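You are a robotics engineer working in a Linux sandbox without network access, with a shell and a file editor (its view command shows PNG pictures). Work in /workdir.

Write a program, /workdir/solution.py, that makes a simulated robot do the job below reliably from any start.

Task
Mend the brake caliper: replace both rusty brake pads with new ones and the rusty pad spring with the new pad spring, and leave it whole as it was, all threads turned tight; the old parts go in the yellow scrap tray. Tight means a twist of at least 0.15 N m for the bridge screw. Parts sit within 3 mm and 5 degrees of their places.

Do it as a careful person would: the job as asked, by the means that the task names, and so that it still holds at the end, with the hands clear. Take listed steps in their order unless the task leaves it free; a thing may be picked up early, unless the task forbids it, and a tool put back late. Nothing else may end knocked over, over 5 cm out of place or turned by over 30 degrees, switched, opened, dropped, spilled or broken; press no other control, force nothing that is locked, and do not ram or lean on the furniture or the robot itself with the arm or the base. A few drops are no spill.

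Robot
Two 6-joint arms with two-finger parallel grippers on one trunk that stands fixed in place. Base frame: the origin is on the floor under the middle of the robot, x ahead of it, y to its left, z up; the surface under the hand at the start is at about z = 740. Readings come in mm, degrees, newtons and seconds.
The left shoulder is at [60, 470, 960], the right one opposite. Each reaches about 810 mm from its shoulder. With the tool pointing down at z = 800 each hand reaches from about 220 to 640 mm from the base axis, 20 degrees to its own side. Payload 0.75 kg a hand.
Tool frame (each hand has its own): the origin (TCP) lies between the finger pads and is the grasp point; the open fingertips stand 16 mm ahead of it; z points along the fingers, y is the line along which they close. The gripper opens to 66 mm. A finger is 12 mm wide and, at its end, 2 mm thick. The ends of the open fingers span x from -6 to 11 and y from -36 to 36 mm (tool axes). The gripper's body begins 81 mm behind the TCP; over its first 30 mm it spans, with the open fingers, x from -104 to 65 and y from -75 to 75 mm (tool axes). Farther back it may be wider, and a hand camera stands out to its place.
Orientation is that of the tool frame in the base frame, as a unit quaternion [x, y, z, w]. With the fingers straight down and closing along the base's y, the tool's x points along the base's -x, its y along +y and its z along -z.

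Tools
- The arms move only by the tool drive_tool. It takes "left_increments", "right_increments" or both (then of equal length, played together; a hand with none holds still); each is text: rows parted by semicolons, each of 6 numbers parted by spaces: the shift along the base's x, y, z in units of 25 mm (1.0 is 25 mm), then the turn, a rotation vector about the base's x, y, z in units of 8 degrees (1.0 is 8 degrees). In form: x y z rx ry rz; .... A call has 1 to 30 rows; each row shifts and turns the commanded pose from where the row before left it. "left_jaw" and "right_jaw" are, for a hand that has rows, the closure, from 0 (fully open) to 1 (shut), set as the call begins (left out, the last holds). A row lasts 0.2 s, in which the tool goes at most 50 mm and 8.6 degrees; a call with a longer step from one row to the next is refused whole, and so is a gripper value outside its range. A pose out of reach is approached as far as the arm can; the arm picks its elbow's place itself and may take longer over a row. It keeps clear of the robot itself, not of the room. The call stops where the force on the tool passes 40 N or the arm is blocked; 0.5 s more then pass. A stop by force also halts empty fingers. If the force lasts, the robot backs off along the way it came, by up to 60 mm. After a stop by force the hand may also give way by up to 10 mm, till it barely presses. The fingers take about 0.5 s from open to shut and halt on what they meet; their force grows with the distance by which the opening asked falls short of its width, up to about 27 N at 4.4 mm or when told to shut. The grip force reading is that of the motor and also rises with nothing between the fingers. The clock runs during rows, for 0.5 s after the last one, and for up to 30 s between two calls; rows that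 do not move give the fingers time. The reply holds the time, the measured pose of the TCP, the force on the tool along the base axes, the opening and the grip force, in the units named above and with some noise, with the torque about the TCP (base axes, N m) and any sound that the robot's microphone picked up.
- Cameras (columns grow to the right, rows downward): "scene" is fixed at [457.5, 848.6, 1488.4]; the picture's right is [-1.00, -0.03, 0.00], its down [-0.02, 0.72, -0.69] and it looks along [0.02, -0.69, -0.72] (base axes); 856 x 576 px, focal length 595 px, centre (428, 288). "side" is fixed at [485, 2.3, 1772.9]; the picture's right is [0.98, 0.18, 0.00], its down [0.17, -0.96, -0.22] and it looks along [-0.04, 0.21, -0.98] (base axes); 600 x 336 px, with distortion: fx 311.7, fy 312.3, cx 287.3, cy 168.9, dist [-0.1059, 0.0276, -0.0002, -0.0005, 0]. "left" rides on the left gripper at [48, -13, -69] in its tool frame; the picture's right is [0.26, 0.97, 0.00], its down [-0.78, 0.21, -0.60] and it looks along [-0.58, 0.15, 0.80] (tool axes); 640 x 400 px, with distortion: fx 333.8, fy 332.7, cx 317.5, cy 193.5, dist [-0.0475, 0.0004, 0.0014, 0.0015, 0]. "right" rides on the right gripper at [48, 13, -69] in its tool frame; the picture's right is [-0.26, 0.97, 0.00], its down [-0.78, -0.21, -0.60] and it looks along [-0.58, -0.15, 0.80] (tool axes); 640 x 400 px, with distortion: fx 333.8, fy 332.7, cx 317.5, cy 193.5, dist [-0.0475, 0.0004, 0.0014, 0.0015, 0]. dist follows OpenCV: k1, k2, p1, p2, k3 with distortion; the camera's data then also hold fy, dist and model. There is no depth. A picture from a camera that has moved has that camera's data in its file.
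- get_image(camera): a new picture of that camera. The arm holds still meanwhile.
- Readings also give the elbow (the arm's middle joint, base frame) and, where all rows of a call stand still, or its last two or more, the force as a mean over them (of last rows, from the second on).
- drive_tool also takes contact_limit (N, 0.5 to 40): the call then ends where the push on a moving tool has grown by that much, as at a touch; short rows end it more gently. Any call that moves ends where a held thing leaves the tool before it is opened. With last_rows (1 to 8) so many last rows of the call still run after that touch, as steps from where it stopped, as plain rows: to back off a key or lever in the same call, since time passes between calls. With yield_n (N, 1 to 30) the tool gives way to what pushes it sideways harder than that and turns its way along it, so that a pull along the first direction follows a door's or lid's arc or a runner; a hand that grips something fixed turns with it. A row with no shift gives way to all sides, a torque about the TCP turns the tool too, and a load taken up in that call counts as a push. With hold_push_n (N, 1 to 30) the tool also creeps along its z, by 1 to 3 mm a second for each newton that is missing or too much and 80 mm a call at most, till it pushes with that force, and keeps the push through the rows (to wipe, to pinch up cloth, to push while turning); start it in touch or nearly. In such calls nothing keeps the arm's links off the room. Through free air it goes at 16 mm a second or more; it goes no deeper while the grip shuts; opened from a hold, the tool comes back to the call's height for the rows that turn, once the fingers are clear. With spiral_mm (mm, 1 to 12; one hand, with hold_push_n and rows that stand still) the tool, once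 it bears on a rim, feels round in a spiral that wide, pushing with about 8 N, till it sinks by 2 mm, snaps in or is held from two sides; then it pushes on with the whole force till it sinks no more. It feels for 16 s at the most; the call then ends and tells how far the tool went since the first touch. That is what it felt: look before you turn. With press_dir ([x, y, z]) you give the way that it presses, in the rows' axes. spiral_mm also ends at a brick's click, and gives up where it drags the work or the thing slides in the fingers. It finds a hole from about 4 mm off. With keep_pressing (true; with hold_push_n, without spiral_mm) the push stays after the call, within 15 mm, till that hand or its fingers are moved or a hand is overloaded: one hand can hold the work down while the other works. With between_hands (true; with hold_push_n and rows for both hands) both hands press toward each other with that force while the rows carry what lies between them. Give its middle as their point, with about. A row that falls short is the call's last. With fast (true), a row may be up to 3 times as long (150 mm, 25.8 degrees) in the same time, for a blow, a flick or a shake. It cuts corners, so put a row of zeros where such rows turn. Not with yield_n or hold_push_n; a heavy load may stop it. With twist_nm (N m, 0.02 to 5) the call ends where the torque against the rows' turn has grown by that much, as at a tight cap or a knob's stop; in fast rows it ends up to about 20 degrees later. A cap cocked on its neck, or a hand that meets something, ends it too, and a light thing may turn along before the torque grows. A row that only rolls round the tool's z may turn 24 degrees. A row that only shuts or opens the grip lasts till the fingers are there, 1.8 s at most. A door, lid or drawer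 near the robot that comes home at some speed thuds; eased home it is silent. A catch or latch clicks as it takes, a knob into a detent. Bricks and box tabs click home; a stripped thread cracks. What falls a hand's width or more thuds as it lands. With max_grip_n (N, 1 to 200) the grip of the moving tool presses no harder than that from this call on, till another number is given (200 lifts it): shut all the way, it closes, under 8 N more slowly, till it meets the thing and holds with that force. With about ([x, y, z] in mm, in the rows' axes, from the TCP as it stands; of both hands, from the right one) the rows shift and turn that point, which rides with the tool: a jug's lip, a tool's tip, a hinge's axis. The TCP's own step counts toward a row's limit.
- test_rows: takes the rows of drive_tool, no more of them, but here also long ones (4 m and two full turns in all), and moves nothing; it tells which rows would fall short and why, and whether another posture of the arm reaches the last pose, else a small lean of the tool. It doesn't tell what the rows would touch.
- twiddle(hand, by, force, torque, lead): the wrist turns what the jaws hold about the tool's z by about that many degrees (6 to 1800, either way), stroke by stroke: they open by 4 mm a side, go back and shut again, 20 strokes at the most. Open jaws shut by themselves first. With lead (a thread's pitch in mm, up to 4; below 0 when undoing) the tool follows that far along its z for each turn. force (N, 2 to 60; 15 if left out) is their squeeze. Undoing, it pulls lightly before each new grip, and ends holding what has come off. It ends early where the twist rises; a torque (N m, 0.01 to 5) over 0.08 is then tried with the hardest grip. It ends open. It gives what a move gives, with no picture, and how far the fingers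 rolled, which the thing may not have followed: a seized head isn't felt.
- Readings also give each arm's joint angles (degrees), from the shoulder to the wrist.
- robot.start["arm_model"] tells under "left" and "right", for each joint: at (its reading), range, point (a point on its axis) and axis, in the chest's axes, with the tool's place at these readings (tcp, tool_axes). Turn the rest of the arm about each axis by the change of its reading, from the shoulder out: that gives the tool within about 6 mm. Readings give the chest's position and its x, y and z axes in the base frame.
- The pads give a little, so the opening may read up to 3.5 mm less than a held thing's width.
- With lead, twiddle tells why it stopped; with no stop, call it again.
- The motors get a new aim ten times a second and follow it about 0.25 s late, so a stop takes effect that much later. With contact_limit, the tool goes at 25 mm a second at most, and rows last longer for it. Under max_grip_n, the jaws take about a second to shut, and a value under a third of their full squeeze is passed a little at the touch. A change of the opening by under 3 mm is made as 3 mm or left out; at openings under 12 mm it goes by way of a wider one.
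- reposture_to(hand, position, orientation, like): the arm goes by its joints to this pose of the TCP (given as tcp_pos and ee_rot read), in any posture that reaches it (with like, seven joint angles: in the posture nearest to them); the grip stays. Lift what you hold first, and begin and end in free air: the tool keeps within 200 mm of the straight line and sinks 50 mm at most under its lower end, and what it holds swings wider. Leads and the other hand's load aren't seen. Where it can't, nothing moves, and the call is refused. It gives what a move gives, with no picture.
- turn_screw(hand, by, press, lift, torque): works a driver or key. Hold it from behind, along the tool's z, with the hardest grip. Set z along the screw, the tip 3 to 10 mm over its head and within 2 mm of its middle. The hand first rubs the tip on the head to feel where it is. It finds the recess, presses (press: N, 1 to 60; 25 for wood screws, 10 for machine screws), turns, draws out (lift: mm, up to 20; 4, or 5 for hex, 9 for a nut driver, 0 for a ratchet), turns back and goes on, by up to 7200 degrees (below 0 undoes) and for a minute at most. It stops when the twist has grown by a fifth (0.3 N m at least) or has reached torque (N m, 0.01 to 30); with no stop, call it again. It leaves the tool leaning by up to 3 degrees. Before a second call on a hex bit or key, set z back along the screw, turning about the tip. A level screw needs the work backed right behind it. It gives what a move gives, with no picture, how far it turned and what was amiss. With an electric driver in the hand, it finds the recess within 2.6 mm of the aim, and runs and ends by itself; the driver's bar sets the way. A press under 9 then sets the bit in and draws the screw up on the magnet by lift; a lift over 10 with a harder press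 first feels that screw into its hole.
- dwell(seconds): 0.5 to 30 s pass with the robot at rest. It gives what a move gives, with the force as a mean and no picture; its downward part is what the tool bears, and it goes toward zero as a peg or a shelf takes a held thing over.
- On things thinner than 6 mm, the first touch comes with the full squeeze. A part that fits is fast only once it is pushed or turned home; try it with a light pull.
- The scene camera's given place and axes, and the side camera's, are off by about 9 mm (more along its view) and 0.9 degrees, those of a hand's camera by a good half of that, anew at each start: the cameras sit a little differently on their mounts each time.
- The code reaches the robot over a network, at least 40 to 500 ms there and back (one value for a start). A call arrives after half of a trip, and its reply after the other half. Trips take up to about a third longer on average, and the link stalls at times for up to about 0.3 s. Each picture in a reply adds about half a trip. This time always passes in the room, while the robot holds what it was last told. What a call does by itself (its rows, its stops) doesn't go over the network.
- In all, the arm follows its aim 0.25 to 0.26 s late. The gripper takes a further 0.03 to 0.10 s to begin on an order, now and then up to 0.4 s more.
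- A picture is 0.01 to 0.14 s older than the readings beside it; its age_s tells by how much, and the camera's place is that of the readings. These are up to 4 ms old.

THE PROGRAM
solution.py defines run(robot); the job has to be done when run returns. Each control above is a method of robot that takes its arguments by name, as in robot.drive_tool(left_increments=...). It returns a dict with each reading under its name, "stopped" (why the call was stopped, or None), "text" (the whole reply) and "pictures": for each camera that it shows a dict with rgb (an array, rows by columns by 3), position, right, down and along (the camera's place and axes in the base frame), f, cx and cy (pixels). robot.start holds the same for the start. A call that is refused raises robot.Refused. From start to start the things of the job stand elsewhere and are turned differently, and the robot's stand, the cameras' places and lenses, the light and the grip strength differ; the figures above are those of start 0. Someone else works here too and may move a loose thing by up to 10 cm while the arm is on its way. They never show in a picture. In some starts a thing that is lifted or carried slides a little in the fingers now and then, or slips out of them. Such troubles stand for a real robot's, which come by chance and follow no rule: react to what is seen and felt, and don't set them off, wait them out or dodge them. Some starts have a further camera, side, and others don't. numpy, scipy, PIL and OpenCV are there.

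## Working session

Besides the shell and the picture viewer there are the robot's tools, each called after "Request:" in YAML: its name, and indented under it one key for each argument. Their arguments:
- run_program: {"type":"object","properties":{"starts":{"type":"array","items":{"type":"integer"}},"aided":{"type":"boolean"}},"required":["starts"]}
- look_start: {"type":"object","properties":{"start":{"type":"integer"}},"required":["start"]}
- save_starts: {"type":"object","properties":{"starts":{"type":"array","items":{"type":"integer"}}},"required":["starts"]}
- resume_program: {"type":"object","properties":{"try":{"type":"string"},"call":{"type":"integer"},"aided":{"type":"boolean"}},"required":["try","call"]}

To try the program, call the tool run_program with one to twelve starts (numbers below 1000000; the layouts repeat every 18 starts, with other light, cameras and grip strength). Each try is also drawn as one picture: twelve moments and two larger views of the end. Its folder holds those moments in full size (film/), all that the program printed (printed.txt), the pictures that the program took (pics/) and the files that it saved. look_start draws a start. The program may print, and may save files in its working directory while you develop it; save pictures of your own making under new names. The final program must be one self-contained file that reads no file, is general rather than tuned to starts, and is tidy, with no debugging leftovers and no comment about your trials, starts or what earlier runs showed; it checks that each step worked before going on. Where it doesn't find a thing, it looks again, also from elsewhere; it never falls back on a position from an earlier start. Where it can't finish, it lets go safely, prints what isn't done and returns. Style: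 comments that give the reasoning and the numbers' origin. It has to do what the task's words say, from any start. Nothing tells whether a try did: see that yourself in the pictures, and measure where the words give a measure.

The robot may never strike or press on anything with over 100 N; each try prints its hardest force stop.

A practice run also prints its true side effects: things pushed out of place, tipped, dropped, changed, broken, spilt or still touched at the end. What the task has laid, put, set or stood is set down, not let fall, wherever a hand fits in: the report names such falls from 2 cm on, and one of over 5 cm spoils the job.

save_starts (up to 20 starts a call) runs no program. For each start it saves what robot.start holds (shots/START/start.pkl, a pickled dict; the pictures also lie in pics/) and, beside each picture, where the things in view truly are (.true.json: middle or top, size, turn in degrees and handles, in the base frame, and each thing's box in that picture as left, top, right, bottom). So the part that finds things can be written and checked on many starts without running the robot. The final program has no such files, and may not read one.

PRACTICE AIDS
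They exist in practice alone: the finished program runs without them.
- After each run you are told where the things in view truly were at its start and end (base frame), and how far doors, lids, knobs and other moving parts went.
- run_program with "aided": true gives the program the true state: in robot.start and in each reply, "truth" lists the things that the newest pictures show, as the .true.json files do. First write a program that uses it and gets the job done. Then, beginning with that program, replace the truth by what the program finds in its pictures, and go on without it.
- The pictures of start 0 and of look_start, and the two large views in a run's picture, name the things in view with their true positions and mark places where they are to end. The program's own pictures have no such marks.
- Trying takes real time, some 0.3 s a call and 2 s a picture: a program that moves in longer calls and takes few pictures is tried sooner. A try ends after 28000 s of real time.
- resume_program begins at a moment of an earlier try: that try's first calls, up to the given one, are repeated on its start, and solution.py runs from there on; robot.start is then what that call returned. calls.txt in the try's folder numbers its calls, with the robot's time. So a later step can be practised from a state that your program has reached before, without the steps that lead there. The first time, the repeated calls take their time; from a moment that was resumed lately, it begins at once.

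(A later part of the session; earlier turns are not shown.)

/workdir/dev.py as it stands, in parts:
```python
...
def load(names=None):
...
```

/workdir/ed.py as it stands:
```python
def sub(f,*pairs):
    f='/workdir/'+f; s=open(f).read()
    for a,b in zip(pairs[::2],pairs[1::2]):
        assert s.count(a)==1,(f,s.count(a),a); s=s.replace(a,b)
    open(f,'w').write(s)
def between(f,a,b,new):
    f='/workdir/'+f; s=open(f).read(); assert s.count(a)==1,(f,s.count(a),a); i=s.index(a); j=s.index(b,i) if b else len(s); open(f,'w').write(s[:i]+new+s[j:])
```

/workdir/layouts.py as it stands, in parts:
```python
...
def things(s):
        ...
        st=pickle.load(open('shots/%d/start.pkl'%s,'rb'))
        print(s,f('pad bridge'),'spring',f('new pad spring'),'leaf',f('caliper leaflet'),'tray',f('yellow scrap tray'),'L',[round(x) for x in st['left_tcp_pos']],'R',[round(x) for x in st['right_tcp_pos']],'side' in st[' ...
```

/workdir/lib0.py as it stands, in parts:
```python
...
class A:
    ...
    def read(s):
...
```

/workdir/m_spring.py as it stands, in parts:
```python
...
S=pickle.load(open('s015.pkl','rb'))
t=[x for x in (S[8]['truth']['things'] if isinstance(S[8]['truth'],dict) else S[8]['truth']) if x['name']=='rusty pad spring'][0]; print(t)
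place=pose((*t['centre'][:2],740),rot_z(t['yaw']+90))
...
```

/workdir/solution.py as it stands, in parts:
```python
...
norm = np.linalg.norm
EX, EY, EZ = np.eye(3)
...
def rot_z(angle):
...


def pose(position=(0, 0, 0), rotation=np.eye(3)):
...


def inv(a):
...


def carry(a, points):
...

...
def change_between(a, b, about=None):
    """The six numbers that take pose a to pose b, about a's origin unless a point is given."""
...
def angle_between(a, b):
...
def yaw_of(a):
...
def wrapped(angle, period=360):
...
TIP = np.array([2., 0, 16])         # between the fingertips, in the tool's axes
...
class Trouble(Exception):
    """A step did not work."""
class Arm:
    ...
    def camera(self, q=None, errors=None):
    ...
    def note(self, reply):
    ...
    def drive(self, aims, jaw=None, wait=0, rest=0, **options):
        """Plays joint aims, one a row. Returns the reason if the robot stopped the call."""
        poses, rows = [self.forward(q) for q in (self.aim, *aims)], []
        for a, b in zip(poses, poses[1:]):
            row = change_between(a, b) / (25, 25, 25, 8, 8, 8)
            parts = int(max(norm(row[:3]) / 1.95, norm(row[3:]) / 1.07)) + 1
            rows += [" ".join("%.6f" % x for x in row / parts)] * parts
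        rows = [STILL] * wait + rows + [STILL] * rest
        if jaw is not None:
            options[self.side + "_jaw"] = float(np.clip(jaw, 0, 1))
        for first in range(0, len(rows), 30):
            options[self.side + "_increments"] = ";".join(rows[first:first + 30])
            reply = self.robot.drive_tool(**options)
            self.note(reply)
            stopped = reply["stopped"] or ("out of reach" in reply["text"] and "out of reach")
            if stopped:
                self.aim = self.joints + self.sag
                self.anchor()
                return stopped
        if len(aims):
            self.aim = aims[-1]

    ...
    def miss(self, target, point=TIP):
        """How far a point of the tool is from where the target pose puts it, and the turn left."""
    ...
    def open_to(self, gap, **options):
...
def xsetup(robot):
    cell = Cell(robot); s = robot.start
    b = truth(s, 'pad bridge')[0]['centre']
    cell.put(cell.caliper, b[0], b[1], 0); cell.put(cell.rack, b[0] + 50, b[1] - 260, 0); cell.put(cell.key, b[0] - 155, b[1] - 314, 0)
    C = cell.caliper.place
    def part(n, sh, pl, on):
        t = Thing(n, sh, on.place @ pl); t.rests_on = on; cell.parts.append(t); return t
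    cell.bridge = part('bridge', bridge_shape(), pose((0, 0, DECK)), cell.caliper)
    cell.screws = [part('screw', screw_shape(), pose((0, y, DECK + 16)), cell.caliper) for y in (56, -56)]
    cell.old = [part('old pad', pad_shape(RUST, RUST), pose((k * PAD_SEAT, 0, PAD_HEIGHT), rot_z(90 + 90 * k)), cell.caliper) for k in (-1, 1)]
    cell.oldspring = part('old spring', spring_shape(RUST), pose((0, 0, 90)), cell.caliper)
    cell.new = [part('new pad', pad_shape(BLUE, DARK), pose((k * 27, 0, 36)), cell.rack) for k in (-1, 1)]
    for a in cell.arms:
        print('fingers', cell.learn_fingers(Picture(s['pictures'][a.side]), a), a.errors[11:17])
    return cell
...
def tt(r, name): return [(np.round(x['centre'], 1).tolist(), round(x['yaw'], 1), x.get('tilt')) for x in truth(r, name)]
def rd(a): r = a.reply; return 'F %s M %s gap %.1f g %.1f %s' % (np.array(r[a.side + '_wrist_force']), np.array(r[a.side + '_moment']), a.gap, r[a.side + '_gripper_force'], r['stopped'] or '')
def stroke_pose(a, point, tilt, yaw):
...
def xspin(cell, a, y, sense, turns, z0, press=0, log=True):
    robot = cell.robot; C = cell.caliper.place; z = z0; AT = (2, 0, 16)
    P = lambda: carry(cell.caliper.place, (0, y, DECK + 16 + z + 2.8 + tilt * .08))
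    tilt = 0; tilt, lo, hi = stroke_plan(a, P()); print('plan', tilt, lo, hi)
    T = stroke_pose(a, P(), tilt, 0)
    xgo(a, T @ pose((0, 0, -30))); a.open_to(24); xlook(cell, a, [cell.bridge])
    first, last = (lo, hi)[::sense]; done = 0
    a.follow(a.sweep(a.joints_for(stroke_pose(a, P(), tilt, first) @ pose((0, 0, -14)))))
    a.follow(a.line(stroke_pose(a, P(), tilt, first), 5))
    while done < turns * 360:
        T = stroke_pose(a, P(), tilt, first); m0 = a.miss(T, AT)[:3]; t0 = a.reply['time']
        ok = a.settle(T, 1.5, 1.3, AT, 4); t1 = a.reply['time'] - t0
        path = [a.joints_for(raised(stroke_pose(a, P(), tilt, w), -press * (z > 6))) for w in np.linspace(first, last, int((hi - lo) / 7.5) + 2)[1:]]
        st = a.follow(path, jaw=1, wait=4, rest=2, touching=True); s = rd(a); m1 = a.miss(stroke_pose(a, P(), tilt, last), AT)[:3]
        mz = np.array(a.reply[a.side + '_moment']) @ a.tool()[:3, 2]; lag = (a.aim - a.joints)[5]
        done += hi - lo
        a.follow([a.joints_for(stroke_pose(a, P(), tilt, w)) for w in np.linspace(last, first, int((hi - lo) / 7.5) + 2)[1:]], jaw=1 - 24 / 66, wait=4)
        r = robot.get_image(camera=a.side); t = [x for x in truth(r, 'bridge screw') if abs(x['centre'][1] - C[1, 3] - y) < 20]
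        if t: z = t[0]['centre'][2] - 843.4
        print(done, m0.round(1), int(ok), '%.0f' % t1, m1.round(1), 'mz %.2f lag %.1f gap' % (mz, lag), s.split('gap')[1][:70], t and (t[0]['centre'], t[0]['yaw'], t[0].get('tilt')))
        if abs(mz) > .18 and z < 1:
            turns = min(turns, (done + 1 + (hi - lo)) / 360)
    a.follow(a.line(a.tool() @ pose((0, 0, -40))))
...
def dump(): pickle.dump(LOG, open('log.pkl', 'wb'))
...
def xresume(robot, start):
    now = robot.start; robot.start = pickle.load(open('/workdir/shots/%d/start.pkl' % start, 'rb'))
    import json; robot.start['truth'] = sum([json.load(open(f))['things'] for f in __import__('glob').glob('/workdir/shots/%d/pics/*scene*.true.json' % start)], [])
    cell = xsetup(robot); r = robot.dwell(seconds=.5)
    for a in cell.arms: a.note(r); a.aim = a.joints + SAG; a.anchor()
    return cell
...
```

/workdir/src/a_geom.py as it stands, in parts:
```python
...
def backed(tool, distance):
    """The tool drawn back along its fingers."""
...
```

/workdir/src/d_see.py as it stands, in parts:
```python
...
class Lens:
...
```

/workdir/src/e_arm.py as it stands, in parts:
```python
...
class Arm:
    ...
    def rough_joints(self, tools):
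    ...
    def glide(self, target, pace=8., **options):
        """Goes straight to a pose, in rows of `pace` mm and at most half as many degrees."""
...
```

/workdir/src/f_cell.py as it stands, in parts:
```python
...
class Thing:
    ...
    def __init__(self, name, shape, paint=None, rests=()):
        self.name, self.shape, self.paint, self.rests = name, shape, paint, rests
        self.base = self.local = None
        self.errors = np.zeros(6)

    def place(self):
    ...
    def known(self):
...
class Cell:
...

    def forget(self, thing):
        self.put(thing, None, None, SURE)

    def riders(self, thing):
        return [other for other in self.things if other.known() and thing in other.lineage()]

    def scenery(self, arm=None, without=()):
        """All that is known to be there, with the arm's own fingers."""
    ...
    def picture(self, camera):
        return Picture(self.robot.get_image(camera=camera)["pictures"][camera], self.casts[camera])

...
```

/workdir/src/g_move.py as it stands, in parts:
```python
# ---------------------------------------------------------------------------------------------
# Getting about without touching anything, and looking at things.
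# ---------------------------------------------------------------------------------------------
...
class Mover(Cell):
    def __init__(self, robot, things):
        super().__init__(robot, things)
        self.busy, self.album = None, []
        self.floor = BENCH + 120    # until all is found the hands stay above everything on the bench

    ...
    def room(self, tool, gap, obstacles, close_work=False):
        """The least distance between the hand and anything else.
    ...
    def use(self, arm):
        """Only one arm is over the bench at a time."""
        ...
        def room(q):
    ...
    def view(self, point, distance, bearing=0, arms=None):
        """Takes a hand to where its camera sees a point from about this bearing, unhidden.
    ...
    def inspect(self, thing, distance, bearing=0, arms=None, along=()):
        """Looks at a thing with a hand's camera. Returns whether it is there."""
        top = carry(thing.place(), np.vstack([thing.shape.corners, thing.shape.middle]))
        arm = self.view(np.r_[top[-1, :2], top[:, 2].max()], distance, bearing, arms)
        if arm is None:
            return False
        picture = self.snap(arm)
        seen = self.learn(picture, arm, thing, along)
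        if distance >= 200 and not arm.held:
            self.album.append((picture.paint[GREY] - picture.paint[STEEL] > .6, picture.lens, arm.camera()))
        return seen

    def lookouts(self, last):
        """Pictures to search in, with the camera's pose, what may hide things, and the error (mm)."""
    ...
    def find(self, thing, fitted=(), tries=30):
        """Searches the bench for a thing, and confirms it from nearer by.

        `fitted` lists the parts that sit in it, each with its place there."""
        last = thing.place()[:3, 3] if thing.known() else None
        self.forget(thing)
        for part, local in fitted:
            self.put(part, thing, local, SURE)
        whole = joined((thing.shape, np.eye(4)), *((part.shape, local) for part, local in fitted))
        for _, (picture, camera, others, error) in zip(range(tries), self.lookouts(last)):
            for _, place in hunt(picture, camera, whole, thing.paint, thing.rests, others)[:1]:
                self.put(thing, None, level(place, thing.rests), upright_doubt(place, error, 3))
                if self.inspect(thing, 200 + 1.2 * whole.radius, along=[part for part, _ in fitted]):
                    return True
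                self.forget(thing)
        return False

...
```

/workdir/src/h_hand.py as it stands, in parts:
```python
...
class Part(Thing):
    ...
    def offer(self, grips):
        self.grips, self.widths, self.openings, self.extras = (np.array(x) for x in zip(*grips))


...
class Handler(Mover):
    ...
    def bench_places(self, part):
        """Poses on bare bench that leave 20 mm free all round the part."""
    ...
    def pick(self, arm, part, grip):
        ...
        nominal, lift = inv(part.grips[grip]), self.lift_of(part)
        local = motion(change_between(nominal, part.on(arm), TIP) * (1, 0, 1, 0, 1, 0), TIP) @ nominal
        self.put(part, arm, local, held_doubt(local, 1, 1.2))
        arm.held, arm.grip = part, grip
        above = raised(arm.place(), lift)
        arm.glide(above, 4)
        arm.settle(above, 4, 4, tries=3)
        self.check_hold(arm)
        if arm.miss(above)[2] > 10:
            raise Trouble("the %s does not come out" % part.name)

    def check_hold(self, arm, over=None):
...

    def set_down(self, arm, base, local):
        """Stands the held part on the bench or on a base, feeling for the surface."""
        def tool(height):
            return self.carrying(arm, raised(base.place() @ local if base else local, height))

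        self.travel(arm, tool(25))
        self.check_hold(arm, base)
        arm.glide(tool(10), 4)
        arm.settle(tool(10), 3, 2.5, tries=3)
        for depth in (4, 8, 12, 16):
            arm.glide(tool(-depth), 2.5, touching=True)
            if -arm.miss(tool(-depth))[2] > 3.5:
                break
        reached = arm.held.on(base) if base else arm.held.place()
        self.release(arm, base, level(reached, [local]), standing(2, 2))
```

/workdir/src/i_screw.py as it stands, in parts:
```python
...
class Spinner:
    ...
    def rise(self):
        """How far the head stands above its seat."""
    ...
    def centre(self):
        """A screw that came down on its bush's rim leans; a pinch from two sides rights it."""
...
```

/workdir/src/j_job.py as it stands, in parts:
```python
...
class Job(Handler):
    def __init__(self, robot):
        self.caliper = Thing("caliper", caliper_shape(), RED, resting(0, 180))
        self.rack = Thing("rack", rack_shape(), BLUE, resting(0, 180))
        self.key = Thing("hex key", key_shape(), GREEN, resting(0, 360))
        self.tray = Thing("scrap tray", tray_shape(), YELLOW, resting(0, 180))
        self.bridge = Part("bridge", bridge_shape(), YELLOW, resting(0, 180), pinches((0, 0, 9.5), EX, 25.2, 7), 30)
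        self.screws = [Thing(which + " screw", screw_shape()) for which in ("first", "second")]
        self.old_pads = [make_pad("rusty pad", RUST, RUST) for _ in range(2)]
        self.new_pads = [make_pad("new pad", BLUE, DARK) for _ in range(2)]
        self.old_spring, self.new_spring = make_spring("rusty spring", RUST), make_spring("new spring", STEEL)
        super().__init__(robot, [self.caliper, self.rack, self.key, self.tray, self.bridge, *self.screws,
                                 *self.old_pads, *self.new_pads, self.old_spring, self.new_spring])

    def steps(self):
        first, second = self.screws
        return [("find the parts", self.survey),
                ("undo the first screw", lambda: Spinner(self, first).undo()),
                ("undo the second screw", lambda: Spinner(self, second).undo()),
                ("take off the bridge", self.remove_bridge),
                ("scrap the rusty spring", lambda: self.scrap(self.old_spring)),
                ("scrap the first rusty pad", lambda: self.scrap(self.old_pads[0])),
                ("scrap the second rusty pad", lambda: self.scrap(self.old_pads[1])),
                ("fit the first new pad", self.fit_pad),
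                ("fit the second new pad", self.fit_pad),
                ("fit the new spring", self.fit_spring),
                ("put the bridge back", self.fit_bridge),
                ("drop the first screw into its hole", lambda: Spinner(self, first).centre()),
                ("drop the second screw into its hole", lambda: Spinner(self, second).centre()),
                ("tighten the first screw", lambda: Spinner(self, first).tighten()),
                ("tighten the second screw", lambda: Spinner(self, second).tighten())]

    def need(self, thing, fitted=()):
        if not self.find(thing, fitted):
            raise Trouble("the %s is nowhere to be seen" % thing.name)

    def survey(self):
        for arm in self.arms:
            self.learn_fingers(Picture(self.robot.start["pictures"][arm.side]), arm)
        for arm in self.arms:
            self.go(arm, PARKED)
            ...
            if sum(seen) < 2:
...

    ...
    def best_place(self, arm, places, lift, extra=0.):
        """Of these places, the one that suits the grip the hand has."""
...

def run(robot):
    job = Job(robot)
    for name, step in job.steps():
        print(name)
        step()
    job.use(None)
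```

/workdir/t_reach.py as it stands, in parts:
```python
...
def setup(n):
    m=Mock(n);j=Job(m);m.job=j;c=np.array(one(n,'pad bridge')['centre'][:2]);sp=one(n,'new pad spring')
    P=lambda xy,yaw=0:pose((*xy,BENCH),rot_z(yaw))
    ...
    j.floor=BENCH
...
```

```bash
cd /workdir && python3 - <<'E'
from ed import *
sub('src/g_move.py','''        arm = self.view(np.r_[top[-1, :2], top[:, 2].max()], distance, bearing, arms)
        if arm is None:
            return False
''','''        for farther in (1, 1.25, 1.55):
            arm = self.view(np.r_[top[-1, :2], top[:, 2].max()], distance * farther, bearing, arms)
            if arm:
                break
        else:
            return False
''','''        last = thing.place()[:3, 3] if thing.known() else None
        self.forget(thing)
        for part, local in fitted:''','''        self.forget(thing)
        for part, local in fitted:''','zip(range(tries), self.lookouts(last))','zip(range(tries), self.lookouts(thing.last))')
sub('src/f_cell.py','''        self.base = self.local = None
''','''        self.base = self.local = self.last = None
''','''    def forget(self, thing):
''','''    def forget(self, thing):
        """Gives up the belief about a thing, all but where it was last."""
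        if thing.known():
            thing.last = thing.place()[:3, 3]
        for arm in self.arms:
            arm.held = None if arm.held is thing else arm.held
''')
sub('src/h_hand.py','''        if arm.miss(above)[2] > 10:
            raise Trouble("the %s does not come out" % part.name)
''','')
sub('src/j_job.py','''    def need(self, thing, fitted=()):
        if not self.find(thing, fitted):''','''    def attempt(self, step):
        """Runs a step. After a mishap it frees the hand and begins that step again."""
        for tries_left in range(5, -1, -1):
            try:
                self.free_hand()
                return step()
            except Trouble as trouble:
                if isinstance(trouble, Lost):
                    self.forget(trouble.thing)
                if not tries_left:
                    raise
                print("  %s; trying again" % trouble)

    def free_hand(self):
        """Sets down what the hand holds, or draws it back from what it is at."""
        arm = self.busy
        if arm and arm.held:
            places = self.bench_places(arm.held)
            way = norm(places[:, :3, 3] - arm.place()[:3, 3], axis=1) / 200
            self.set_down(arm, None, self.best_place(arm, places, 25, way))
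        elif arm and self.room(arm.place(), arm.gap, self.scenery()) < 5:
            arm.open_to(max(arm.gap, 20))
            arm.glide(backed(arm.place(), 30), 5)

    def need(self, thing, fitted=None):
        if fitted is None:
            fitted = [(part, part.local) for part in self.things if part.base is thing]
        if not self.find(thing, fitted):''')
between('src/j_job.py','def run(robot):',None,'''def run(robot):
    job = Job(robot)
    steps = job.steps()
    try:
        while steps:
            print(steps[0][0])
            job.attempt(steps[0][1])
            steps.pop(0)
        print("The caliper is mended.")
    except Trouble as trouble:
        print("Stopped, since %s. Not done: %s." % (trouble, "; ".join(name for name, _ in steps)))
    job.free_hand()
    job.use(None)
''')
E
cat > x_dev.py <<'E'


# ---- development harness ----
import pickle as _pk, time as _tm, traceback as _tb, builtins as _bi
np.set_printoptions(precision=1, suppress=True, linewidth=250)
RESUME = None
STOP_AFTER = None
_T = open('trace.txt', 'w', buffering=1)
_S = dict(calls=0, time=0., truth=None, pics=0, job=None, origin=None, depth=0)
def tr(*a): _bi.print('%4d %5.0f' % (_S['calls'], _S['time']), *a, file=_T)
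def print(*a): tr('##', *a); (a and str(a[0]).startswith(('  ', 'Stopped', 'The ', 'Not'))) and _bi.print('%d %.0fs' % (_S['calls'], _S['time']), *a)
class _Spy:
    def __init__(s, robot): s._r, s.start, s.Refused = robot, robot.start, robot.Refused
    def __getattr__(s, name):
        f = getattr(s._r, name)
        def g(**k):
            _S['calls'] += 1
            try: r = f(**k)
            except s.Refused as e: tr('REFUSED', name, e); raise
            _S['time'] = r.get('time', _S['time'])
            if name == 'get_image':
                _S['pics'] += 1; t = r.get('truth'); _S['truth'] = t['things'] if isinstance(t, dict) else t; _S['data'] = r['pictures'][k['camera']]
            else:
                extra = [l for l in r['text'].split('\n') if not l.startswith(('chest', 'left_', 'right_', 'time', 'left ', 'right '))]
                if r.get('stopped') or 'out of reach' in r['text'] or 'sound' in r['text'] or 'hear' in r['text']: tr('REPLY', name, r.get('stopped'), '|', ' '.join(extra)[:200])
            return r
        return g
_NAMES = {'new pad': ('new brake pad', 0), 'rusty pad': ('rusty brake pad', 0), 'new spring': ('new pad spring', 6.3), 'rusty spring': ('rusty pad spring', 6.3),
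          'bridge': ('pad bridge', 8), 'first screw': ('bridge screw', -8.5), 'second screw': ('bridge screw', -8.5), 'scrap tray': ('yellow scrap tray', 20)}
def _rel(thing):
    job = _S['job']; P = thing.place()
    if job.caliper.known():
        C = job.caliper.place(); C = C @ pose(rotation=rot_z(180 * (C[0, 0] < 0))); P = inv(C) @ P
    return P
def _vs(thing):
    if thing.name not in _NAMES or not thing.known(): return ''
    n, dz = _NAMES[thing.name]; P = _rel(thing); c = carry(P, (0, 0, dz)); s = 'at %s yaw %.0f tilt %.0f' % (c, yaw_of(P), angle_between(P[:3, 2], EZ))
    ts = [t for t in _S['truth'] or [] if t['name'] == n]
    if ts and _S['origin'] is not None:
        t = min(ts, key=lambda t: norm(t['centre'] - _S['origin'] - c))
        s += ' ERR %s yaw %.0f tilt %s' % (c - (t['centre'] - _S['origin']), wrapped(yaw_of(P) - t['yaw'] - 90, 180), t.get('tilt'))
    return s
_fits = []
_fit = fit
def fit(*a, **k): r = _fit(*a, **k); _S['fit'] = r; return r
def _wrap(cls, name, before=None, after=None):
    f = getattr(cls, name)
    def g(self, *a, **k):
        if before: before(self, *a, **k)
        r = f(self, *a, **k)
        if after: after(r, self, *a, **k)
        return r
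    setattr(cls, name, g)
def _state(job):
    ref = lambda b: None if b is None else ('arm', job.arms.index(b)) if b in job.arms else ('thing', job.things.index(b))
    plain = lambda o, skip: {k: v for k, v in vars(o).items() if k not in skip and isinstance(v, (int, float, str, bool, np.ndarray, np.generic, type(None)))}
    return dict(state=job.state.copy(), doubt=job.doubt.copy(), things=[(ref(t.base), plain(t, ('errors', 'base', 'span', 'grips', 'widths', 'openings', 'extras'))) for t in job.things],
                arms=[(ref(a.held), plain(a, ('errors', 'held', 'span'))) for a in job.arms], busy=ref(job.busy), job=plain(job, ('state', 'doubt', 'busy')), casts=job.casts)
def _restore(job, st):
    de = lambda r: None if r is None else (job.arms if r[0] == 'arm' else job.things)[r[1]]
    job.state[:] = st['state']; job.doubt[:] = st['doubt']; job.busy = de(st['busy']); vars(job).update(st['job']); job.casts = st['casts']
    for t, (b, v) in zip(job.things, st['things']): vars(t).update(v); t.base = de(b)
    for a, (h, v) in zip(job.arms, st['arms']): vars(a).update(v); a.held = de(h)
def _b_learn(self, picture, arm, thing, along=(), **k): _S['pre'] = _state(self); _S['was'] = inv(arm.camera()) @ thing.place()
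def _a_learn(ok, self, picture, arm, thing, along=(), **k):
    f = _S['fit']; now = inv(arm.camera()) @ thing.place(); d = change_between(np.eye(4), inv(_S['was']) @ now, thing.shape.middle)
    tr('  learn#%d p%d' % (len(_fits), _S['pics']), arm.side[0], thing.name, 'ok' if ok else 'NO', '%d/%.2f' % (f.count, f.share), 'd %.1f/%.1f' % (norm(d[:3]), norm(d[3:])), _vs(thing))
    st = _S['pre']; st['doubt'] = st['doubt'].astype(np.float32)
    _fits.append(dict(pic=_S['pics'], call=_S['calls'], side=arm.side, thing=self.things.index(thing) if thing in self.things else None, along=[self.things.index(x) for x in along], k=k, st=st, ok=ok, truth=_S['truth']))
_wrap(Cell, 'learn', _b_learn, _a_learn)
_pics = {}
def _a_pic(p, self, camera): _pics[_S['pics']] = dict(_S['data'], rgb=cv2.imencode('.jpg', np.asarray(_S['data']['rgb'], np.uint8), [1, 97, cv2.IMWRITE_JPEG_SAMPLING_FACTOR, cv2.IMWRITE_JPEG_SAMPLING_FACTOR_444])[1], camera=camera)
_wrap(Cell, 'picture', None, _a_pic)
_wrap(Arm, 'settle', lambda self, *a, **k: _S.update(c0=_S['calls']), lambda r, self, target, s=0, u=0, point=TIP, **k: tr('  settle', r, _S['calls'] - _S['c0'], self.miss(target, point)))
_wrap(Arm, 'lower', None, lambda r, self, target, e=0, point=TIP, *a, **k: tr('  lower %.1f' % r, self.miss(target, point)))
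_wrap(Arm, 'shut', None, lambda r, self: tr('  shut %.1f force %.0f' % (self.gap, self.reply[self.side + '_gripper_force'])))
_wrap(Handler, 'pick', lambda self, arm, part, g: tr('pick', part.name, arm.side, 'grip', g, 'lean %.0f' % angle_between((part.place() @ part.grips[g])[:3, 2], -EZ), arm.rough_joints(part.place() @ part.grips[g]).round(), _vs(part)))
_wrap(Handler, 'set_down', lambda self, arm, base, local: tr('set_down', base and base.name, local[:3, 3], '%.0f' % yaw_of(local)))
_wrap(Handler, 'release', lambda self, arm, base, local, d: tr('release', _vs(arm.held), 'lead', (arm.aim - arm.joints - arm.sag)))
_wrap(Mover, 'find', lambda self, thing, *a, **k: tr('find', thing.name), lambda r, self, thing, *a, **k: tr('found', r, r and thing.place()[:3, 3], r and round(yaw_of(thing.place()))))
_wrap(Spinner, '__init__', None, lambda r, self, *a: tr('spinner', self.arm.side, self.lean, self.low, self.high))
_wrap(Spinner, 'swing', None, lambda r, self, yaw, *a, **k: k.get('touching') and _S.update(sw='gap %.1f mz %.2f lag %.1f' % (self.arm.gap, -self.arm.reply[self.arm.side + '_moment'][2], (self.arm.aim - self.arm.joints)[5])))
_wrap(Spinner, 'stroke', None, lambda r, self, *a, **k: tr(' stroke', '%.0f' % r[0], r[1], _S.pop('sw', ''), 'rise %.1f' % self.rise()))
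_job_init, _steps, _attempt, _run = Job.__init__, Job.steps, Job.attempt, run
def _init(self, robot):
    _job_init(self, robot); _S['job'] = self
    if RESUME:
        ck = _pk.load(open(RESUME, 'rb')); _restore(self, ck['st']); _S.update(calls=ck['calls'], origin=ck['origin'], first=ck['step'], album=ck['album'])
        self.album = [(np.unpackbits(g).reshape(400, 640) > 0, Lens(dict(l, rgb=np.zeros((400, 640)))), c) for g, l, c in ck['album']]
        r = robot.dwell(seconds=.5)
        for a in self.arms: a.note(r)
Job.__init__ = _init
def _my_steps(self):
    st = _steps(self); _S['names'] = [n for n, _ in st]; _S['k'] = _S.get('first', 0)
    return st[_S['k']:STOP_AFTER]
Job.steps = _my_steps
def _my_attempt(self, step):
    alb = [(np.packbits(g), dict(f=l.focal[0], fy=l.focal[1], cx=l.centre[0], cy=l.centre[1], dist=l.dist), c) for g, l, c in self.album]
    _pk.dump(dict(st=_state(self), calls=_S['calls'], origin=_S['origin'], step=_S['k'], album=alb), open('ck%02d.pkl' % _S['k'], 'wb'))
    tr('CHECKPOINT', _S['k']); _S['k'] += 1
    return _attempt(self, step)
Job.attempt = _my_attempt
def run(robot):
    spy = _Spy(robot); t0 = _tm.time()
    if RESUME: spy.start = _pk.load(open(RESUME.rsplit('/', 1)[0] + '/start.pkl', 'rb'))
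    else:
        t = robot.start.get('truth'); t = t['things'] if isinstance(t, dict) else t
        b = [x for x in t or [] if x['name'] == 'pad bridge']
        if b: _S['origin'] = np.array([*b[0]['centre'][:2], 740.])
    _pk.dump(dict(spy.start), open('start.pkl', 'wb'))
    try: _run(spy)
    except Exception: e = _tb.format_exc(); tr(e); _bi.print(e[-700:])
    finally:
        _pk.dump(dict(fits=_fits, pics=_pics), open('fits.pkl', 'wb'))
        _bi.print('calls %d pics %d sim %.0fs real %.0fs cpu %.0fs' % (_S['calls'], _S['pics'], _S['time'], _tm.time() - t0, _tm.process_time()))
E
cat > bd.sh <<'E'
#!/bin/sh
# bd.sh [RESUME path|-] [STOP_AFTER]
cd /workdir; cat src/*.py x_dev.py > solution.py
[ -n "$1" ] && [ "$1" != "-" ] && echo "RESUME = '/workdir/runs/$1'" >> solution.py
[ -n "$2" ] && echo "STOP_AFTER = $2" >> solution.py
python3 -c "import ast;ast.parse(open('solution.py').read())" && python3 -m pyflakes solution.py 2>/dev/null | grep -v redefinition | head
E
chmod +x bd.sh; ./bd.sh - 1; head -c 600 runs/020_start4/calls.txt; ls runs/020_start4/pics | head -4; du -sh runs; df -h . | tail -1
```

```text
1 8.0 s drive_tool
2 10.8 s drive_tool
3 11.9 s reposture_to
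4 15.8 s drive_tool
5 16.2 s get_image
6 20.0 s drive_tool
7 20.4 s get_image
8 23.9 s drive_tool
9 24.3 s get_image
10 26.7 s drive_tool
11 28.3 s drive_tool
12 28.7 s get_image
13 36.0 s drive_tool
14 37.4 s drive_tool
15 38.5 s drive_tool
16 39.8 s drive_tool
17 40.9 s drive_tool
18 42.1 s drive_tool
19 47.5 s drive_tool
20 52.4 s drive_tool
21 52.9 s get_image
22 54.2 s drive_tool
23 55.3 s drive_tool
24 56.4 s drive_tool
25 57.5 s drive_tool
26 58.7 s drive_tool
27 59.9 s drive_tool
28 61.0 s drive_tool
29 62.2 s drive_tool
30 61003_left.json
1003_left.png
1016_left.json
1016_left.png
340M	runs
/dev/vda        252G  1.9G   80G   3% /
```

```bash
cd /workdir && ./bd.sh
```

```text
(no output)
```

Request:
run_program:
  starts: [0,4,5,9]
  aided: true

```text
start 0: the program ran to its end; ended at 779 s after 288 calls; force stops 2, the hardest at 40 N; side effects: none; picture: runs/021_start0/film.png
truly, at the start (base frame, mm): new brake pad middle [498.0, -110.0, 776.0], turned -90.0 degrees; new brake pad middle [552.0, -110.0, 776.0], turned -90.0 degrees; new pad spring middle [417.0, -27.0, 746.0], turned 41.0 degrees; pad bridge middle [475.0, 150.0, 844.0], turned -90.0 degrees; bridge screw middle [475.0, 206.0, 843.0], turned -90.0 degrees; bridge screw middle [475.0, 94.0, 843.0], turned -90.0 degrees; rusty brake pad middle [456.0, 150.0, 816.0], turned -90.0 degrees; rusty brake pad middle [493.0, 150.0, 816.0], turned 90.0 degrees; rusty pad spring middle [475.0, 150.0, 836.0], turned -90.0 degrees; scrap top [485.0, 430.0, 744.0], turned -88.0 degrees; green t-handle hex key middle [320.0, -164.0, 800.0], turned -180.0 degrees; yellow scrap tray middle [485.0, 430.0, 760.0], turned -88.0 degrees
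truly, at the end (base frame, mm): new brake pad middle [498.0, -110.0, 776.0], turned -90.0 degrees; new brake pad middle [552.0, -110.0, 776.0], turned -90.0 degrees; new pad spring middle [417.0, -27.0, 746.0], turned 41.0 degrees; pad bridge middle [448.0, 156.0, 848.0], turned -119.0 degrees; bridge screw middle [475.0, 206.0, 851.0], turned -171.0 degrees; bridge screw middle [420.0, 107.0, 845.0], turned 33.0 degrees; rusty brake pad middle [456.0, 150.0, 816.0], turned -90.0 degrees; rusty brake pad middle [493.0, 150.0, 816.0], turned 90.0 degrees; rusty pad spring middle [475.0, 150.0, 836.0], turned -90.0 degrees; scrap top [485.0, 430.0, 744.0], turned -88.0 degrees; green t-handle hex key middle [320.0, -164.0, 800.0], turned -180.0 degrees; yellow scrap tray middle [485.0, 430.0, 760.0], turned -88.0 degrees
274 723s   the left arm was stopped on its way: stopped in row 3 (left hand): the force on the tool passed its limit at 40 N (the readings are from after the stop); the commanded pose is now the measured one; trying again
276 726s   the left arm was stopped on its way: stopped in row 4 (left hand): the force on the tool passed its limit at 40 N (the readings are from after the stop); the commanded pose is now the measured one; trying again
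278 730s   the bridge slipped out of the fingers; trying again
287 760s   no hand can bring the bridge to its place; trying again
287 760s   no hand can bring the bridge to its place; trying again
287 760s Stopped, since no hand can bring the bridge to its place. Not done: take off the bridge; scrap the rusty spring; scrap the first rusty pad; scrap the second rusty pad; fit the first new pad; fit the second new pad; fit the new spring; put the bridge back; drop the first screw into its hole; drop the second screw into its hole; tighten the first screw; tighten the second screw.
calls 288 pics 58 sim 779s real 398s cpu 50s

start 4: the program ran to its end; ended at 2737 s after 1148 calls; force stops 0; side effects: none; picture: runs/021_start4/film.png
truly, at the start (base frame, mm): new brake pad middle [498.0, -210.0, 776.0], turned -90.0 degrees; new brake pad middle [552.0, -210.0, 776.0], turned -90.0 degrees; new pad spring middle [430.0, -100.0, 746.0], turned 155.0 degrees; pad bridge middle [475.0, 50.0, 844.0], turned -90.0 degrees; bridge screw middle [475.0, 106.0, 843.0], turned -90.0 degrees; bridge screw middle [475.0, -6.0, 843.0], turned -90.0 degrees; rusty brake pad middle [456.0, 50.0, 816.0], turned -90.0 degrees; rusty brake pad middle [494.0, 50.0, 816.0], turned 90.0 degrees; rusty pad spring middle [475.0, 50.0, 836.0], turned -90.0 degrees; scrap top [485.0, 330.0, 744.0], turned -88.0 degrees; green t-handle hex key middle [320.0, -264.0, 800.0], turned -180.0 degrees; yellow scrap tray middle [485.0, 330.0, 760.0], turned -88.0 degrees
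truly, at the end (base frame, mm): new brake pad middle [493.0, 49.0, 816.0], turned 90.0 degrees; new brake pad middle [456.0, 50.0, 816.0], turned -90.0 degrees; new pad spring middle [474.0, 51.0, 836.0], turned -90.0 degrees; pad bridge middle [475.0, 50.0, 844.0], turned -90.0 degrees; bridge screw middle [475.0, 106.0, 843.0], turned 38.0 degrees; rusty brake pad middle [540.0, 296.0, 776.0], turned -88.0 degrees; rusty brake pad middle [475.0, 277.0, 776.0], turned 33.0 degrees; rusty pad spring middle [458.0, 367.0, 750.0], turned 92.0 degrees; scrap top [485.0, 330.0, 744.0], turned -88.0 degrees; green t-handle hex key middle [320.0, -264.0, 800.0], turned -180.0 degrees; yellow scrap tray middle [485.0, 330.0, 760.0], turned -88.0 degrees
1146 2724s The caliper is mended.
calls 1148 pics 162 sim 2737s real 1444s cpu 87s

start 5: the program ran to its end; ended at 4353 s after 2166 calls; force stops 3, the hardest at 40 N; side effects: none; picture: runs/021_start5/film.png
truly, at the start (base frame, mm): new brake pad middle [498.0, -310.0, 776.0], turned -90.0 degrees; new brake pad middle [552.0, -310.0, 776.0], turned -90.0 degrees; new pad spring middle [435.0, -272.0, 746.0], turned 76.0 degrees; pad bridge middle [475.0, -50.0, 844.0], turned -90.0 degrees; bridge screw middle [475.0, 6.0, 843.0], turned -90.0 degrees; bridge screw middle [475.0, -106.0, 843.0], turned -90.0 degrees; rusty brake pad middle [456.0, -50.0, 816.0], turned -90.0 degrees; rusty brake pad middle [494.0, -50.0, 816.0], turned 90.0 degrees; rusty pad spring middle [475.0, -50.0, 836.0], turned -90.0 degrees; scrap top [485.0, 230.0, 744.0], turned -88.0 degrees; green t-handle hex key middle [320.0, -364.0, 800.0], turned -180.0 degrees; yellow scrap tray middle [485.0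, 230.0, 760.0], turned -88.0 degrees
truly, at the end (base frame, mm): new brake pad middle [494.0, -49.0, 816.0], turned 90.0 degrees; new brake pad middle [456.0, -49.0, 816.0], turned -90.0 degrees; new pad spring middle [475.0, -50.0, 836.0], turned 90.0 degrees; pad bridge middle [475.0, -51.0, 844.0], turned -90.0 degrees; bridge screw middle [475.0, 6.0, 843.0], turned -53.0 degrees; bridge screw middle [475.0, -106.0, 851.0], turned 115.0 degrees; rusty brake pad middle [441.0, 232.0, 776.0], turned 92.0 degrees; rusty brake pad middle [508.0, 198.0, 776.0], turned 152.0 degrees; rusty pad spring middle [519.0, 270.0, 750.0], turned 72.0 degrees; scrap top [486.0, 230.0, 744.0], turned -88.0 degrees; green t-handle hex key middle [320.0, -364.0, 800.0], turned -180.0 degrees; yellow scrap tray middle [486.0, 230.0, 760.0], turned -88.0 degrees
1059 2184s   the first screw does not get tight; trying again
1272 2593s   the first screw does not get tight; trying again
1450 2999s   the first screw does not get tight; trying again
1638 3414s   the first screw does not get tight; trying again
1879 3879s   the first screw does not get tight; trying again
2162 4337s Stopped, since the first screw does not get tight. Not done: tighten the first screw; tighten the second screw.
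calls 2166 pics 305 sim 4353s real 2523s cpu 142s

start 9: the program ran to its end; ended at 843 s after 418 calls; force stops 0; side effects: none; picture: runs/021_start9/film.png
truly, at the start (base frame, mm): new brake pad middle [548.0, -360.0, 776.0], turned -90.0 degrees; new brake pad middle [602.0, -360.0, 776.0], turned -90.0 degrees; new pad spring middle [412.0, -190.0, 746.0], turned 88.0 degrees; pad bridge middle [525.0, -100.0, 844.0], turned -90.0 degrees; bridge screw middle [525.0, -156.0, 843.0], turned -90.0 degrees; rusty brake pad middle [507.0, -100.0, 816.0], turned -90.0 degrees; rusty brake pad middle [544.0, -100.0, 816.0], turned 90.0 degrees; rusty pad spring middle [525.0, -100.0, 836.0], turned -90.0 degrees; scrap top [535.0, 180.0, 744.0], turned -88.0 degrees; green t-handle hex key middle [370.0, -414.0, 800.0], turned -180.0 degrees; yellow scrap tray middle [535.0, 180.0, 760.0], turned -88.0 degrees
truly, at the end (base frame, mm): new brake pad middle [548.0, -360.0, 776.0], turned -90.0 degrees; new brake pad middle [602.0, -360.0, 776.0], turned -90.0 degrees; new pad spring middle [412.0, -190.0, 746.0], turned 88.0 degrees; pad bridge middle [525.0, -100.0, 844.0], turned -90.0 degrees; bridge screw middle [525.0, -44.0, 851.0], turned 89.0 degrees; bridge screw middle [525.0, -156.0, 850.0], turned -33.0 degrees; rusty brake pad middle [507.0, -100.0, 816.0], turned -90.0 degrees; rusty brake pad middle [544.0, -100.0, 816.0], turned 90.0 degrees; rusty pad spring middle [525.0, -100.0, 836.0], turned -90.0 degrees; scrap top [535.0, 180.0, 744.0], turned -88.0 degrees; green t-handle hex key middle [370.0, -414.0, 800.0], turned -180.0 degrees
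409 796s   the bridge slipped out of the fingers; trying again
416 824s   no hand can bring the bridge to its place; trying again
416 824s   no hand can bring the bridge to its place; trying again
416 824s   no hand can bring the bridge to its place; trying again
416 824s   no hand can bring the bridge to its place; trying again
416 824s Stopped, since no hand can bring the bridge to its place. Not done: take off the bridge; scrap the rusty spring; scrap the first rusty pad; scrap the second rusty pad; fit the first new pad; fit the second new pad; fit the new spring; put the bridge back; drop the first screw into its hole; drop the second screw into its hole; tighten the first screw; tighten the second screw.
calls 418 pics 60 sim 843s real 434s cpu 44s
```

```bash
cd /workdir; grep -v "settle\|caliper ok" runs/021_start0/trace.txt | cut -c1-170 | sed -n '1,200p' | awk '!/shut/' | head -120
```

```text
   0     0 ## find the parts
   0     0 CHECKPOINT 0
   0     0   learn#0 p0 l fingers ok 127/0.98 d 8.0/0.4 
   0     0   learn#1 p0 r fingers ok 131/0.99 d 14.6/0.4 
   5    22 find caliper
   9    32 found True [468.2 145.1 740.1] 2
  34   106 find rack
  41   131   learn#13 p14 r rack ok 209/0.80 d 15.2/0.7 
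  41   131 found True [ 520.2 -108.2  740. ] 0
  43   137   learn#14 p15 r rack NO 118/0.52 d 0.0/0.0 
  46   141   learn#15 p17 r rack ok 153/0.98 d 1.0/0.1 
  47   141 find hex key
  52   157   learn#16 p20 r hex key ok 58/0.75 d 22.5/0.7 
  52   157 found True [ 315.8 -162.8  739.9] -180
  52   157 find new spring
  57   173   learn#17 p22 r new spring ok 109/0.97 d 18.2/1.3 at [ -58.2 -176.8    6.4] yaw 131 tilt 0 ERR [-0.2  0.2  0.4] yaw 0 tilt 0
  57   173 found True [412.5 -25.1 740. ] 132
  57   173 find scrap tray
  63   188   learn#18 p24 l scrap tray NO 55/0.45 d 0.0/0.0 at [ 26.2 287.   19.8] yaw 1 tilt 0 ERR [16.2  7.  -0.2] yaw -1 tilt 0
  67   197   learn#19 p26 l scrap tray ok 123/0.69 d 12.4/0.3 at [ 12.  275.   19.9] yaw 2 tilt 0 ERR [ 2.  -5.  -0.1] yaw 0 tilt 0
  67   197 found True [478.3 427.8 740. ] 3
  67   197 ## undo the first screw
  67   197 CHECKPOINT 1
  72   209 spinner left 0 -160 160
  76   213   learn#23 p29 l first screw ok 39/1.00 d 0.2/0.0 at [  0.   56.  103.6] yaw -0 tilt 0 ERR [ 0.  -0.   0.6] yaw -0 tilt 0
  83   234  stroke 70 None gap 10.7 mz 0.01 lag -0.3 rise 0.4
  91   258  stroke 320 None gap 10.5 mz 0.04 lag -0.1 rise 1.5
  92   258   learn#25 p30 l first screw ok 36/1.00 d 0.1/0.0 at [  0.   55.9 105. ] yaw 0 tilt 0 ERR [ 0.  -0.1  0. ] yaw -7 tilt 0
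  99   283  stroke 320 None gap 10.5 mz 0.02 lag -0.2 rise 2.6
 100   283   learn#27 p31 l first screw ok 37/1.00 d 0.2/0.0 at [  0.1  55.9 106. ] yaw 0 tilt 0 ERR [ 0.1 -0.1 -0. ] yaw 53 tilt 0
 109   309  stroke 320 None gap 10.5 mz -0.03 lag -0.2 rise 3.6
 110   309   learn#29 p32 l first screw ok 37/0.97 d 0.2/0.0 at [  0.1  55.9 107.2] yaw 0 tilt 0 ERR [ 0.1 -0.1  0.2] yaw -67 tilt 0
 117   334  stroke 320 None gap 10.5 mz 0.03 lag -0.6 rise 4.8
 118   334   learn#31 p33 l first screw ok 36/0.95 d 0.1/0.0 at [  0.1  55.9 108.3] yaw 0 tilt 0 ERR [ 0.1 -0.1  0.3] yaw -7 tilt 0
 125   358  stroke 320 None gap 10.5 mz -0.01 lag -0.3 rise 5.9
 126   358   learn#33 p34 l first screw ok 34/0.85 d 0.1/0.0 at [  0.2  55.9 109.3] yaw 0 tilt 0 ERR [ 0.2 -0.1  0.3] yaw 53 tilt 0
 133   383  stroke 320 None gap 10.5 mz -0.01 lag -0.0 rise 7.0
 134   383   learn#35 p35 l first screw ok 34/0.89 d 0.2/0.0 at [  0.2  55.9 110.6] yaw 0 tilt 0 ERR [ 0.2 -0.1  0.6] yaw -68 tilt 0
 142   408  stroke 320 None gap 10.5 mz -0.01 lag -0.2 rise 7.7
 143   408   learn#37 p36 l first screw ok 28/0.80 d 0.2/0.0 at [  0.2  55.8 111.3] yaw 0 tilt 0 ERR [ 0.2 -0.2  0.3] yaw -8 tilt 0
 146   415 REPLY drive_tool stopped in row 16 (left hand): the held thing left the tool; the commanded pose is now the measured one | stopped in row 16 (left hand): the h
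 150   420   learn#39 p37 l first screw ok 36/0.97 d 0.7/0.0 at [  0.2  55.9 110.6] yaw 0 tilt 0 ERR [ 0.2 -0.1 -0.4] yaw 70 tilt 0
 153   427  stroke 0 stopped in row 16 (left hand): the held thing left the tool; the commanded pose is now the measured one gap 0.0 mz 0.03 lag 0.2 rise 7.1
 154   427   learn#41 p38 l first screw ok 34/0.97 d 0.6/0.0 at [  0.2  55.9 111.2] yaw 0 tilt 0 ERR [ 0.2 -0.1  0.2] yaw 70 tilt 0
 155   429 ## undo the second screw
 155   429 CHECKPOINT 2
 161   442 spinner left 0 -160 160
 165   446   learn#45 p41 l second screw ok 44/1.00 d 0.1/0.0 at [ -0.  -56.  103.5] yaw 0 tilt 0 ERR [-0.  -0.   0.5] yaw 0 tilt 0
 175   469  stroke 70 None gap 10.5 mz -0.00 lag -0.2 rise 0.3
 183   494  stroke 320 None gap 10.5 mz 0.01 lag -0.2 rise 1.4
 184   494   learn#47 p42 l second screw ok 45/0.98 d 0.1/0.0 at [  0.  -56.  104.8] yaw -0 tilt 0 ERR [ 0.  -0.  -0.2] yaw 3 tilt 0
 193   520  stroke 320 None gap 10.5 mz 0.04 lag -0.3 rise 2.4
 194   520   learn#49 p43 l second screw ok 45/1.00 d 0.5/0.0 at [  0.  -56.  106.2] yaw -0 tilt 0 ERR [ 0.  -0.   0.2] yaw 63 tilt 0
 202   545  stroke 320 None gap 10.5 mz -0.00 lag -0.2 rise 3.8
 203   545   learn#51 p44 l second screw ok 45/0.98 d 0.3/0.0 at [  0.1 -56.1 107. ] yaw -0 tilt 0 ERR [ 0.1 -0.1  0. ] yaw -58 tilt 0
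 212   572  stroke 320 None gap 10.5 mz 0.09 lag -0.3 rise 4.6
 213   572   learn#53 p45 l second screw ok 43/0.93 d 0.1/0.0 at [  0.1 -56.1 108.1] yaw -0 tilt 0 ERR [ 0.1 -0.1  0.1] yaw 2 tilt 0
 219   595  stroke 320 None gap 10.5 mz 0.05 lag -0.4 rise 5.8
 220   595   learn#55 p46 l second screw ok 46/0.98 d 0.1/0.0 at [  0.1 -56.1 109.2] yaw -0 tilt 0 ERR [ 0.1 -0.1  0.2] yaw 62 tilt 0
 226   619  stroke 320 None gap 10.5 mz 0.04 lag -0.2 rise 6.8
 227   619   learn#57 p47 l second screw ok 40/0.89 d 0.2/0.0 at [  0.2 -56.1 110.2] yaw -0 tilt 0 ERR [ 0.2 -0.1  0.2] yaw -57 tilt 0
 235   644  stroke 320 None gap 10.5 mz 0.01 lag -0.4 rise 7.7
 236   644   learn#59 p48 l second screw ok 39/0.93 d 0.1/0.0 at [  0.2 -56.1 111.3] yaw -0 tilt 0 ERR [ 0.2 -0.1  0.3] yaw 2 tilt 0
 243   669  stroke 320 None gap 10.5 mz 0.03 lag -0.5 rise 7.7
 244   669   learn#61 p49 l second screw ok 39/0.91 d 0.2/0.0 at [  0.3 -56.2 111. ] yaw -0 tilt 0 ERR [ 0.3 -0.2  0. ] yaw 62 tilt 0
 253   695  stroke 320 None gap 10.5 mz 0.24 lag -1.7 rise 7.7
 254   695   learn#63 p50 l second screw ok 42/1.00 d 0.3/0.0 at [  0.3 -56.2 111.5] yaw -0 tilt 0 ERR [ 0.3 -0.2  0.5] yaw -77 tilt 0
 255   698 ## take off the bridge
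 255   698 CHECKPOINT 3
 255   698 pick bridge left grip 9 lean 0 [-39.  51.  57.   3.  70.  48.] at [ -0.  -0. 104.] yaw 0 tilt 0 ERR [-0. -0.  0.] yaw 0 tilt 0
 258   704   learn#65 p51 l bridge ok 103/0.88 d 0.2/0.0 at [  0.  -0. 104.] yaw 0 tilt 0 ERR [ 0. -0. -0.] yaw 0 tilt 0
 260   706   learn#67 p52 l bridge ok 126/0.92 d 0.0/0.0 at [  0.  -0. 104.] yaw 0 tilt 0 ERR [ 0. -0. -0.] yaw 0 tilt 0
 264   710   learn#69 p53 l bridge ok 141/1.00 d 0.1/0.0 at [  0.  -0. 104.] yaw -0 tilt 0 ERR [ 0. -0.  0.] yaw -0 tilt 0
 272   720   learn#70 p54 l bridge ok 85/0.68 d 0.6/1.4 at [ -0.1   2.6 129.7] yaw 0 tilt 1 ERR [-0.1  1.6  5.7] yaw -1 tilt 15
 272   720 set_down None [345. 150. 740.] 0
 273   722 REPLY drive_tool stopped in row 3 (left hand): the force on the tool passed its limit at 40 N (the readings are from after the stop); the commanded pose is now
 274   723 ##   the left arm was stopped on its way: stopped in row 3 (left hand): the force on the tool passed its limit at 40 N (the readings are from after the stop); 
 274   723 set_down None [345. 125. 740.] 20
 275   726 REPLY drive_tool stopped in row 4 (left hand): the force on the tool passed its limit at 40 N (the readings are from after the stop); the commanded pose is now
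 276   726 ##   the left arm was stopped on its way: stopped in row 4 (left hand): the force on the tool passed its limit at 40 N (the readings are from after the stop); 
 276   726 set_down None [345. 125. 740.] 20
 277   729 REPLY drive_tool stopped in row 4 (left hand): the held thing left the tool; the commanded pose is now the measured one | stops so far: 2, the hardest at 40 N 
 278   730 ##   the bridge slipped out of the fingers; trying again
 278   730 find bridge
 287   760   learn#71 p58 l bridge ok 47/0.94 d 5.4/0.1 at [ 99.6 266.6   6.9] yaw 2 tilt 0 ERR [ 126.6  260.6 -101.1] yaw 31 tilt 6
 287   760 found True [568.6 420.  740. ] 2
 287   760 ##   no hand can bring the bridge to its place; trying again
 287   760 ##   no hand can bring the bridge to its place; trying again
 287   760 ## Stopped, since no hand can bring the bridge to its place. Not done: take off the bridge; scrap the rusty spring; scrap the first rusty pad; scrap the second
```

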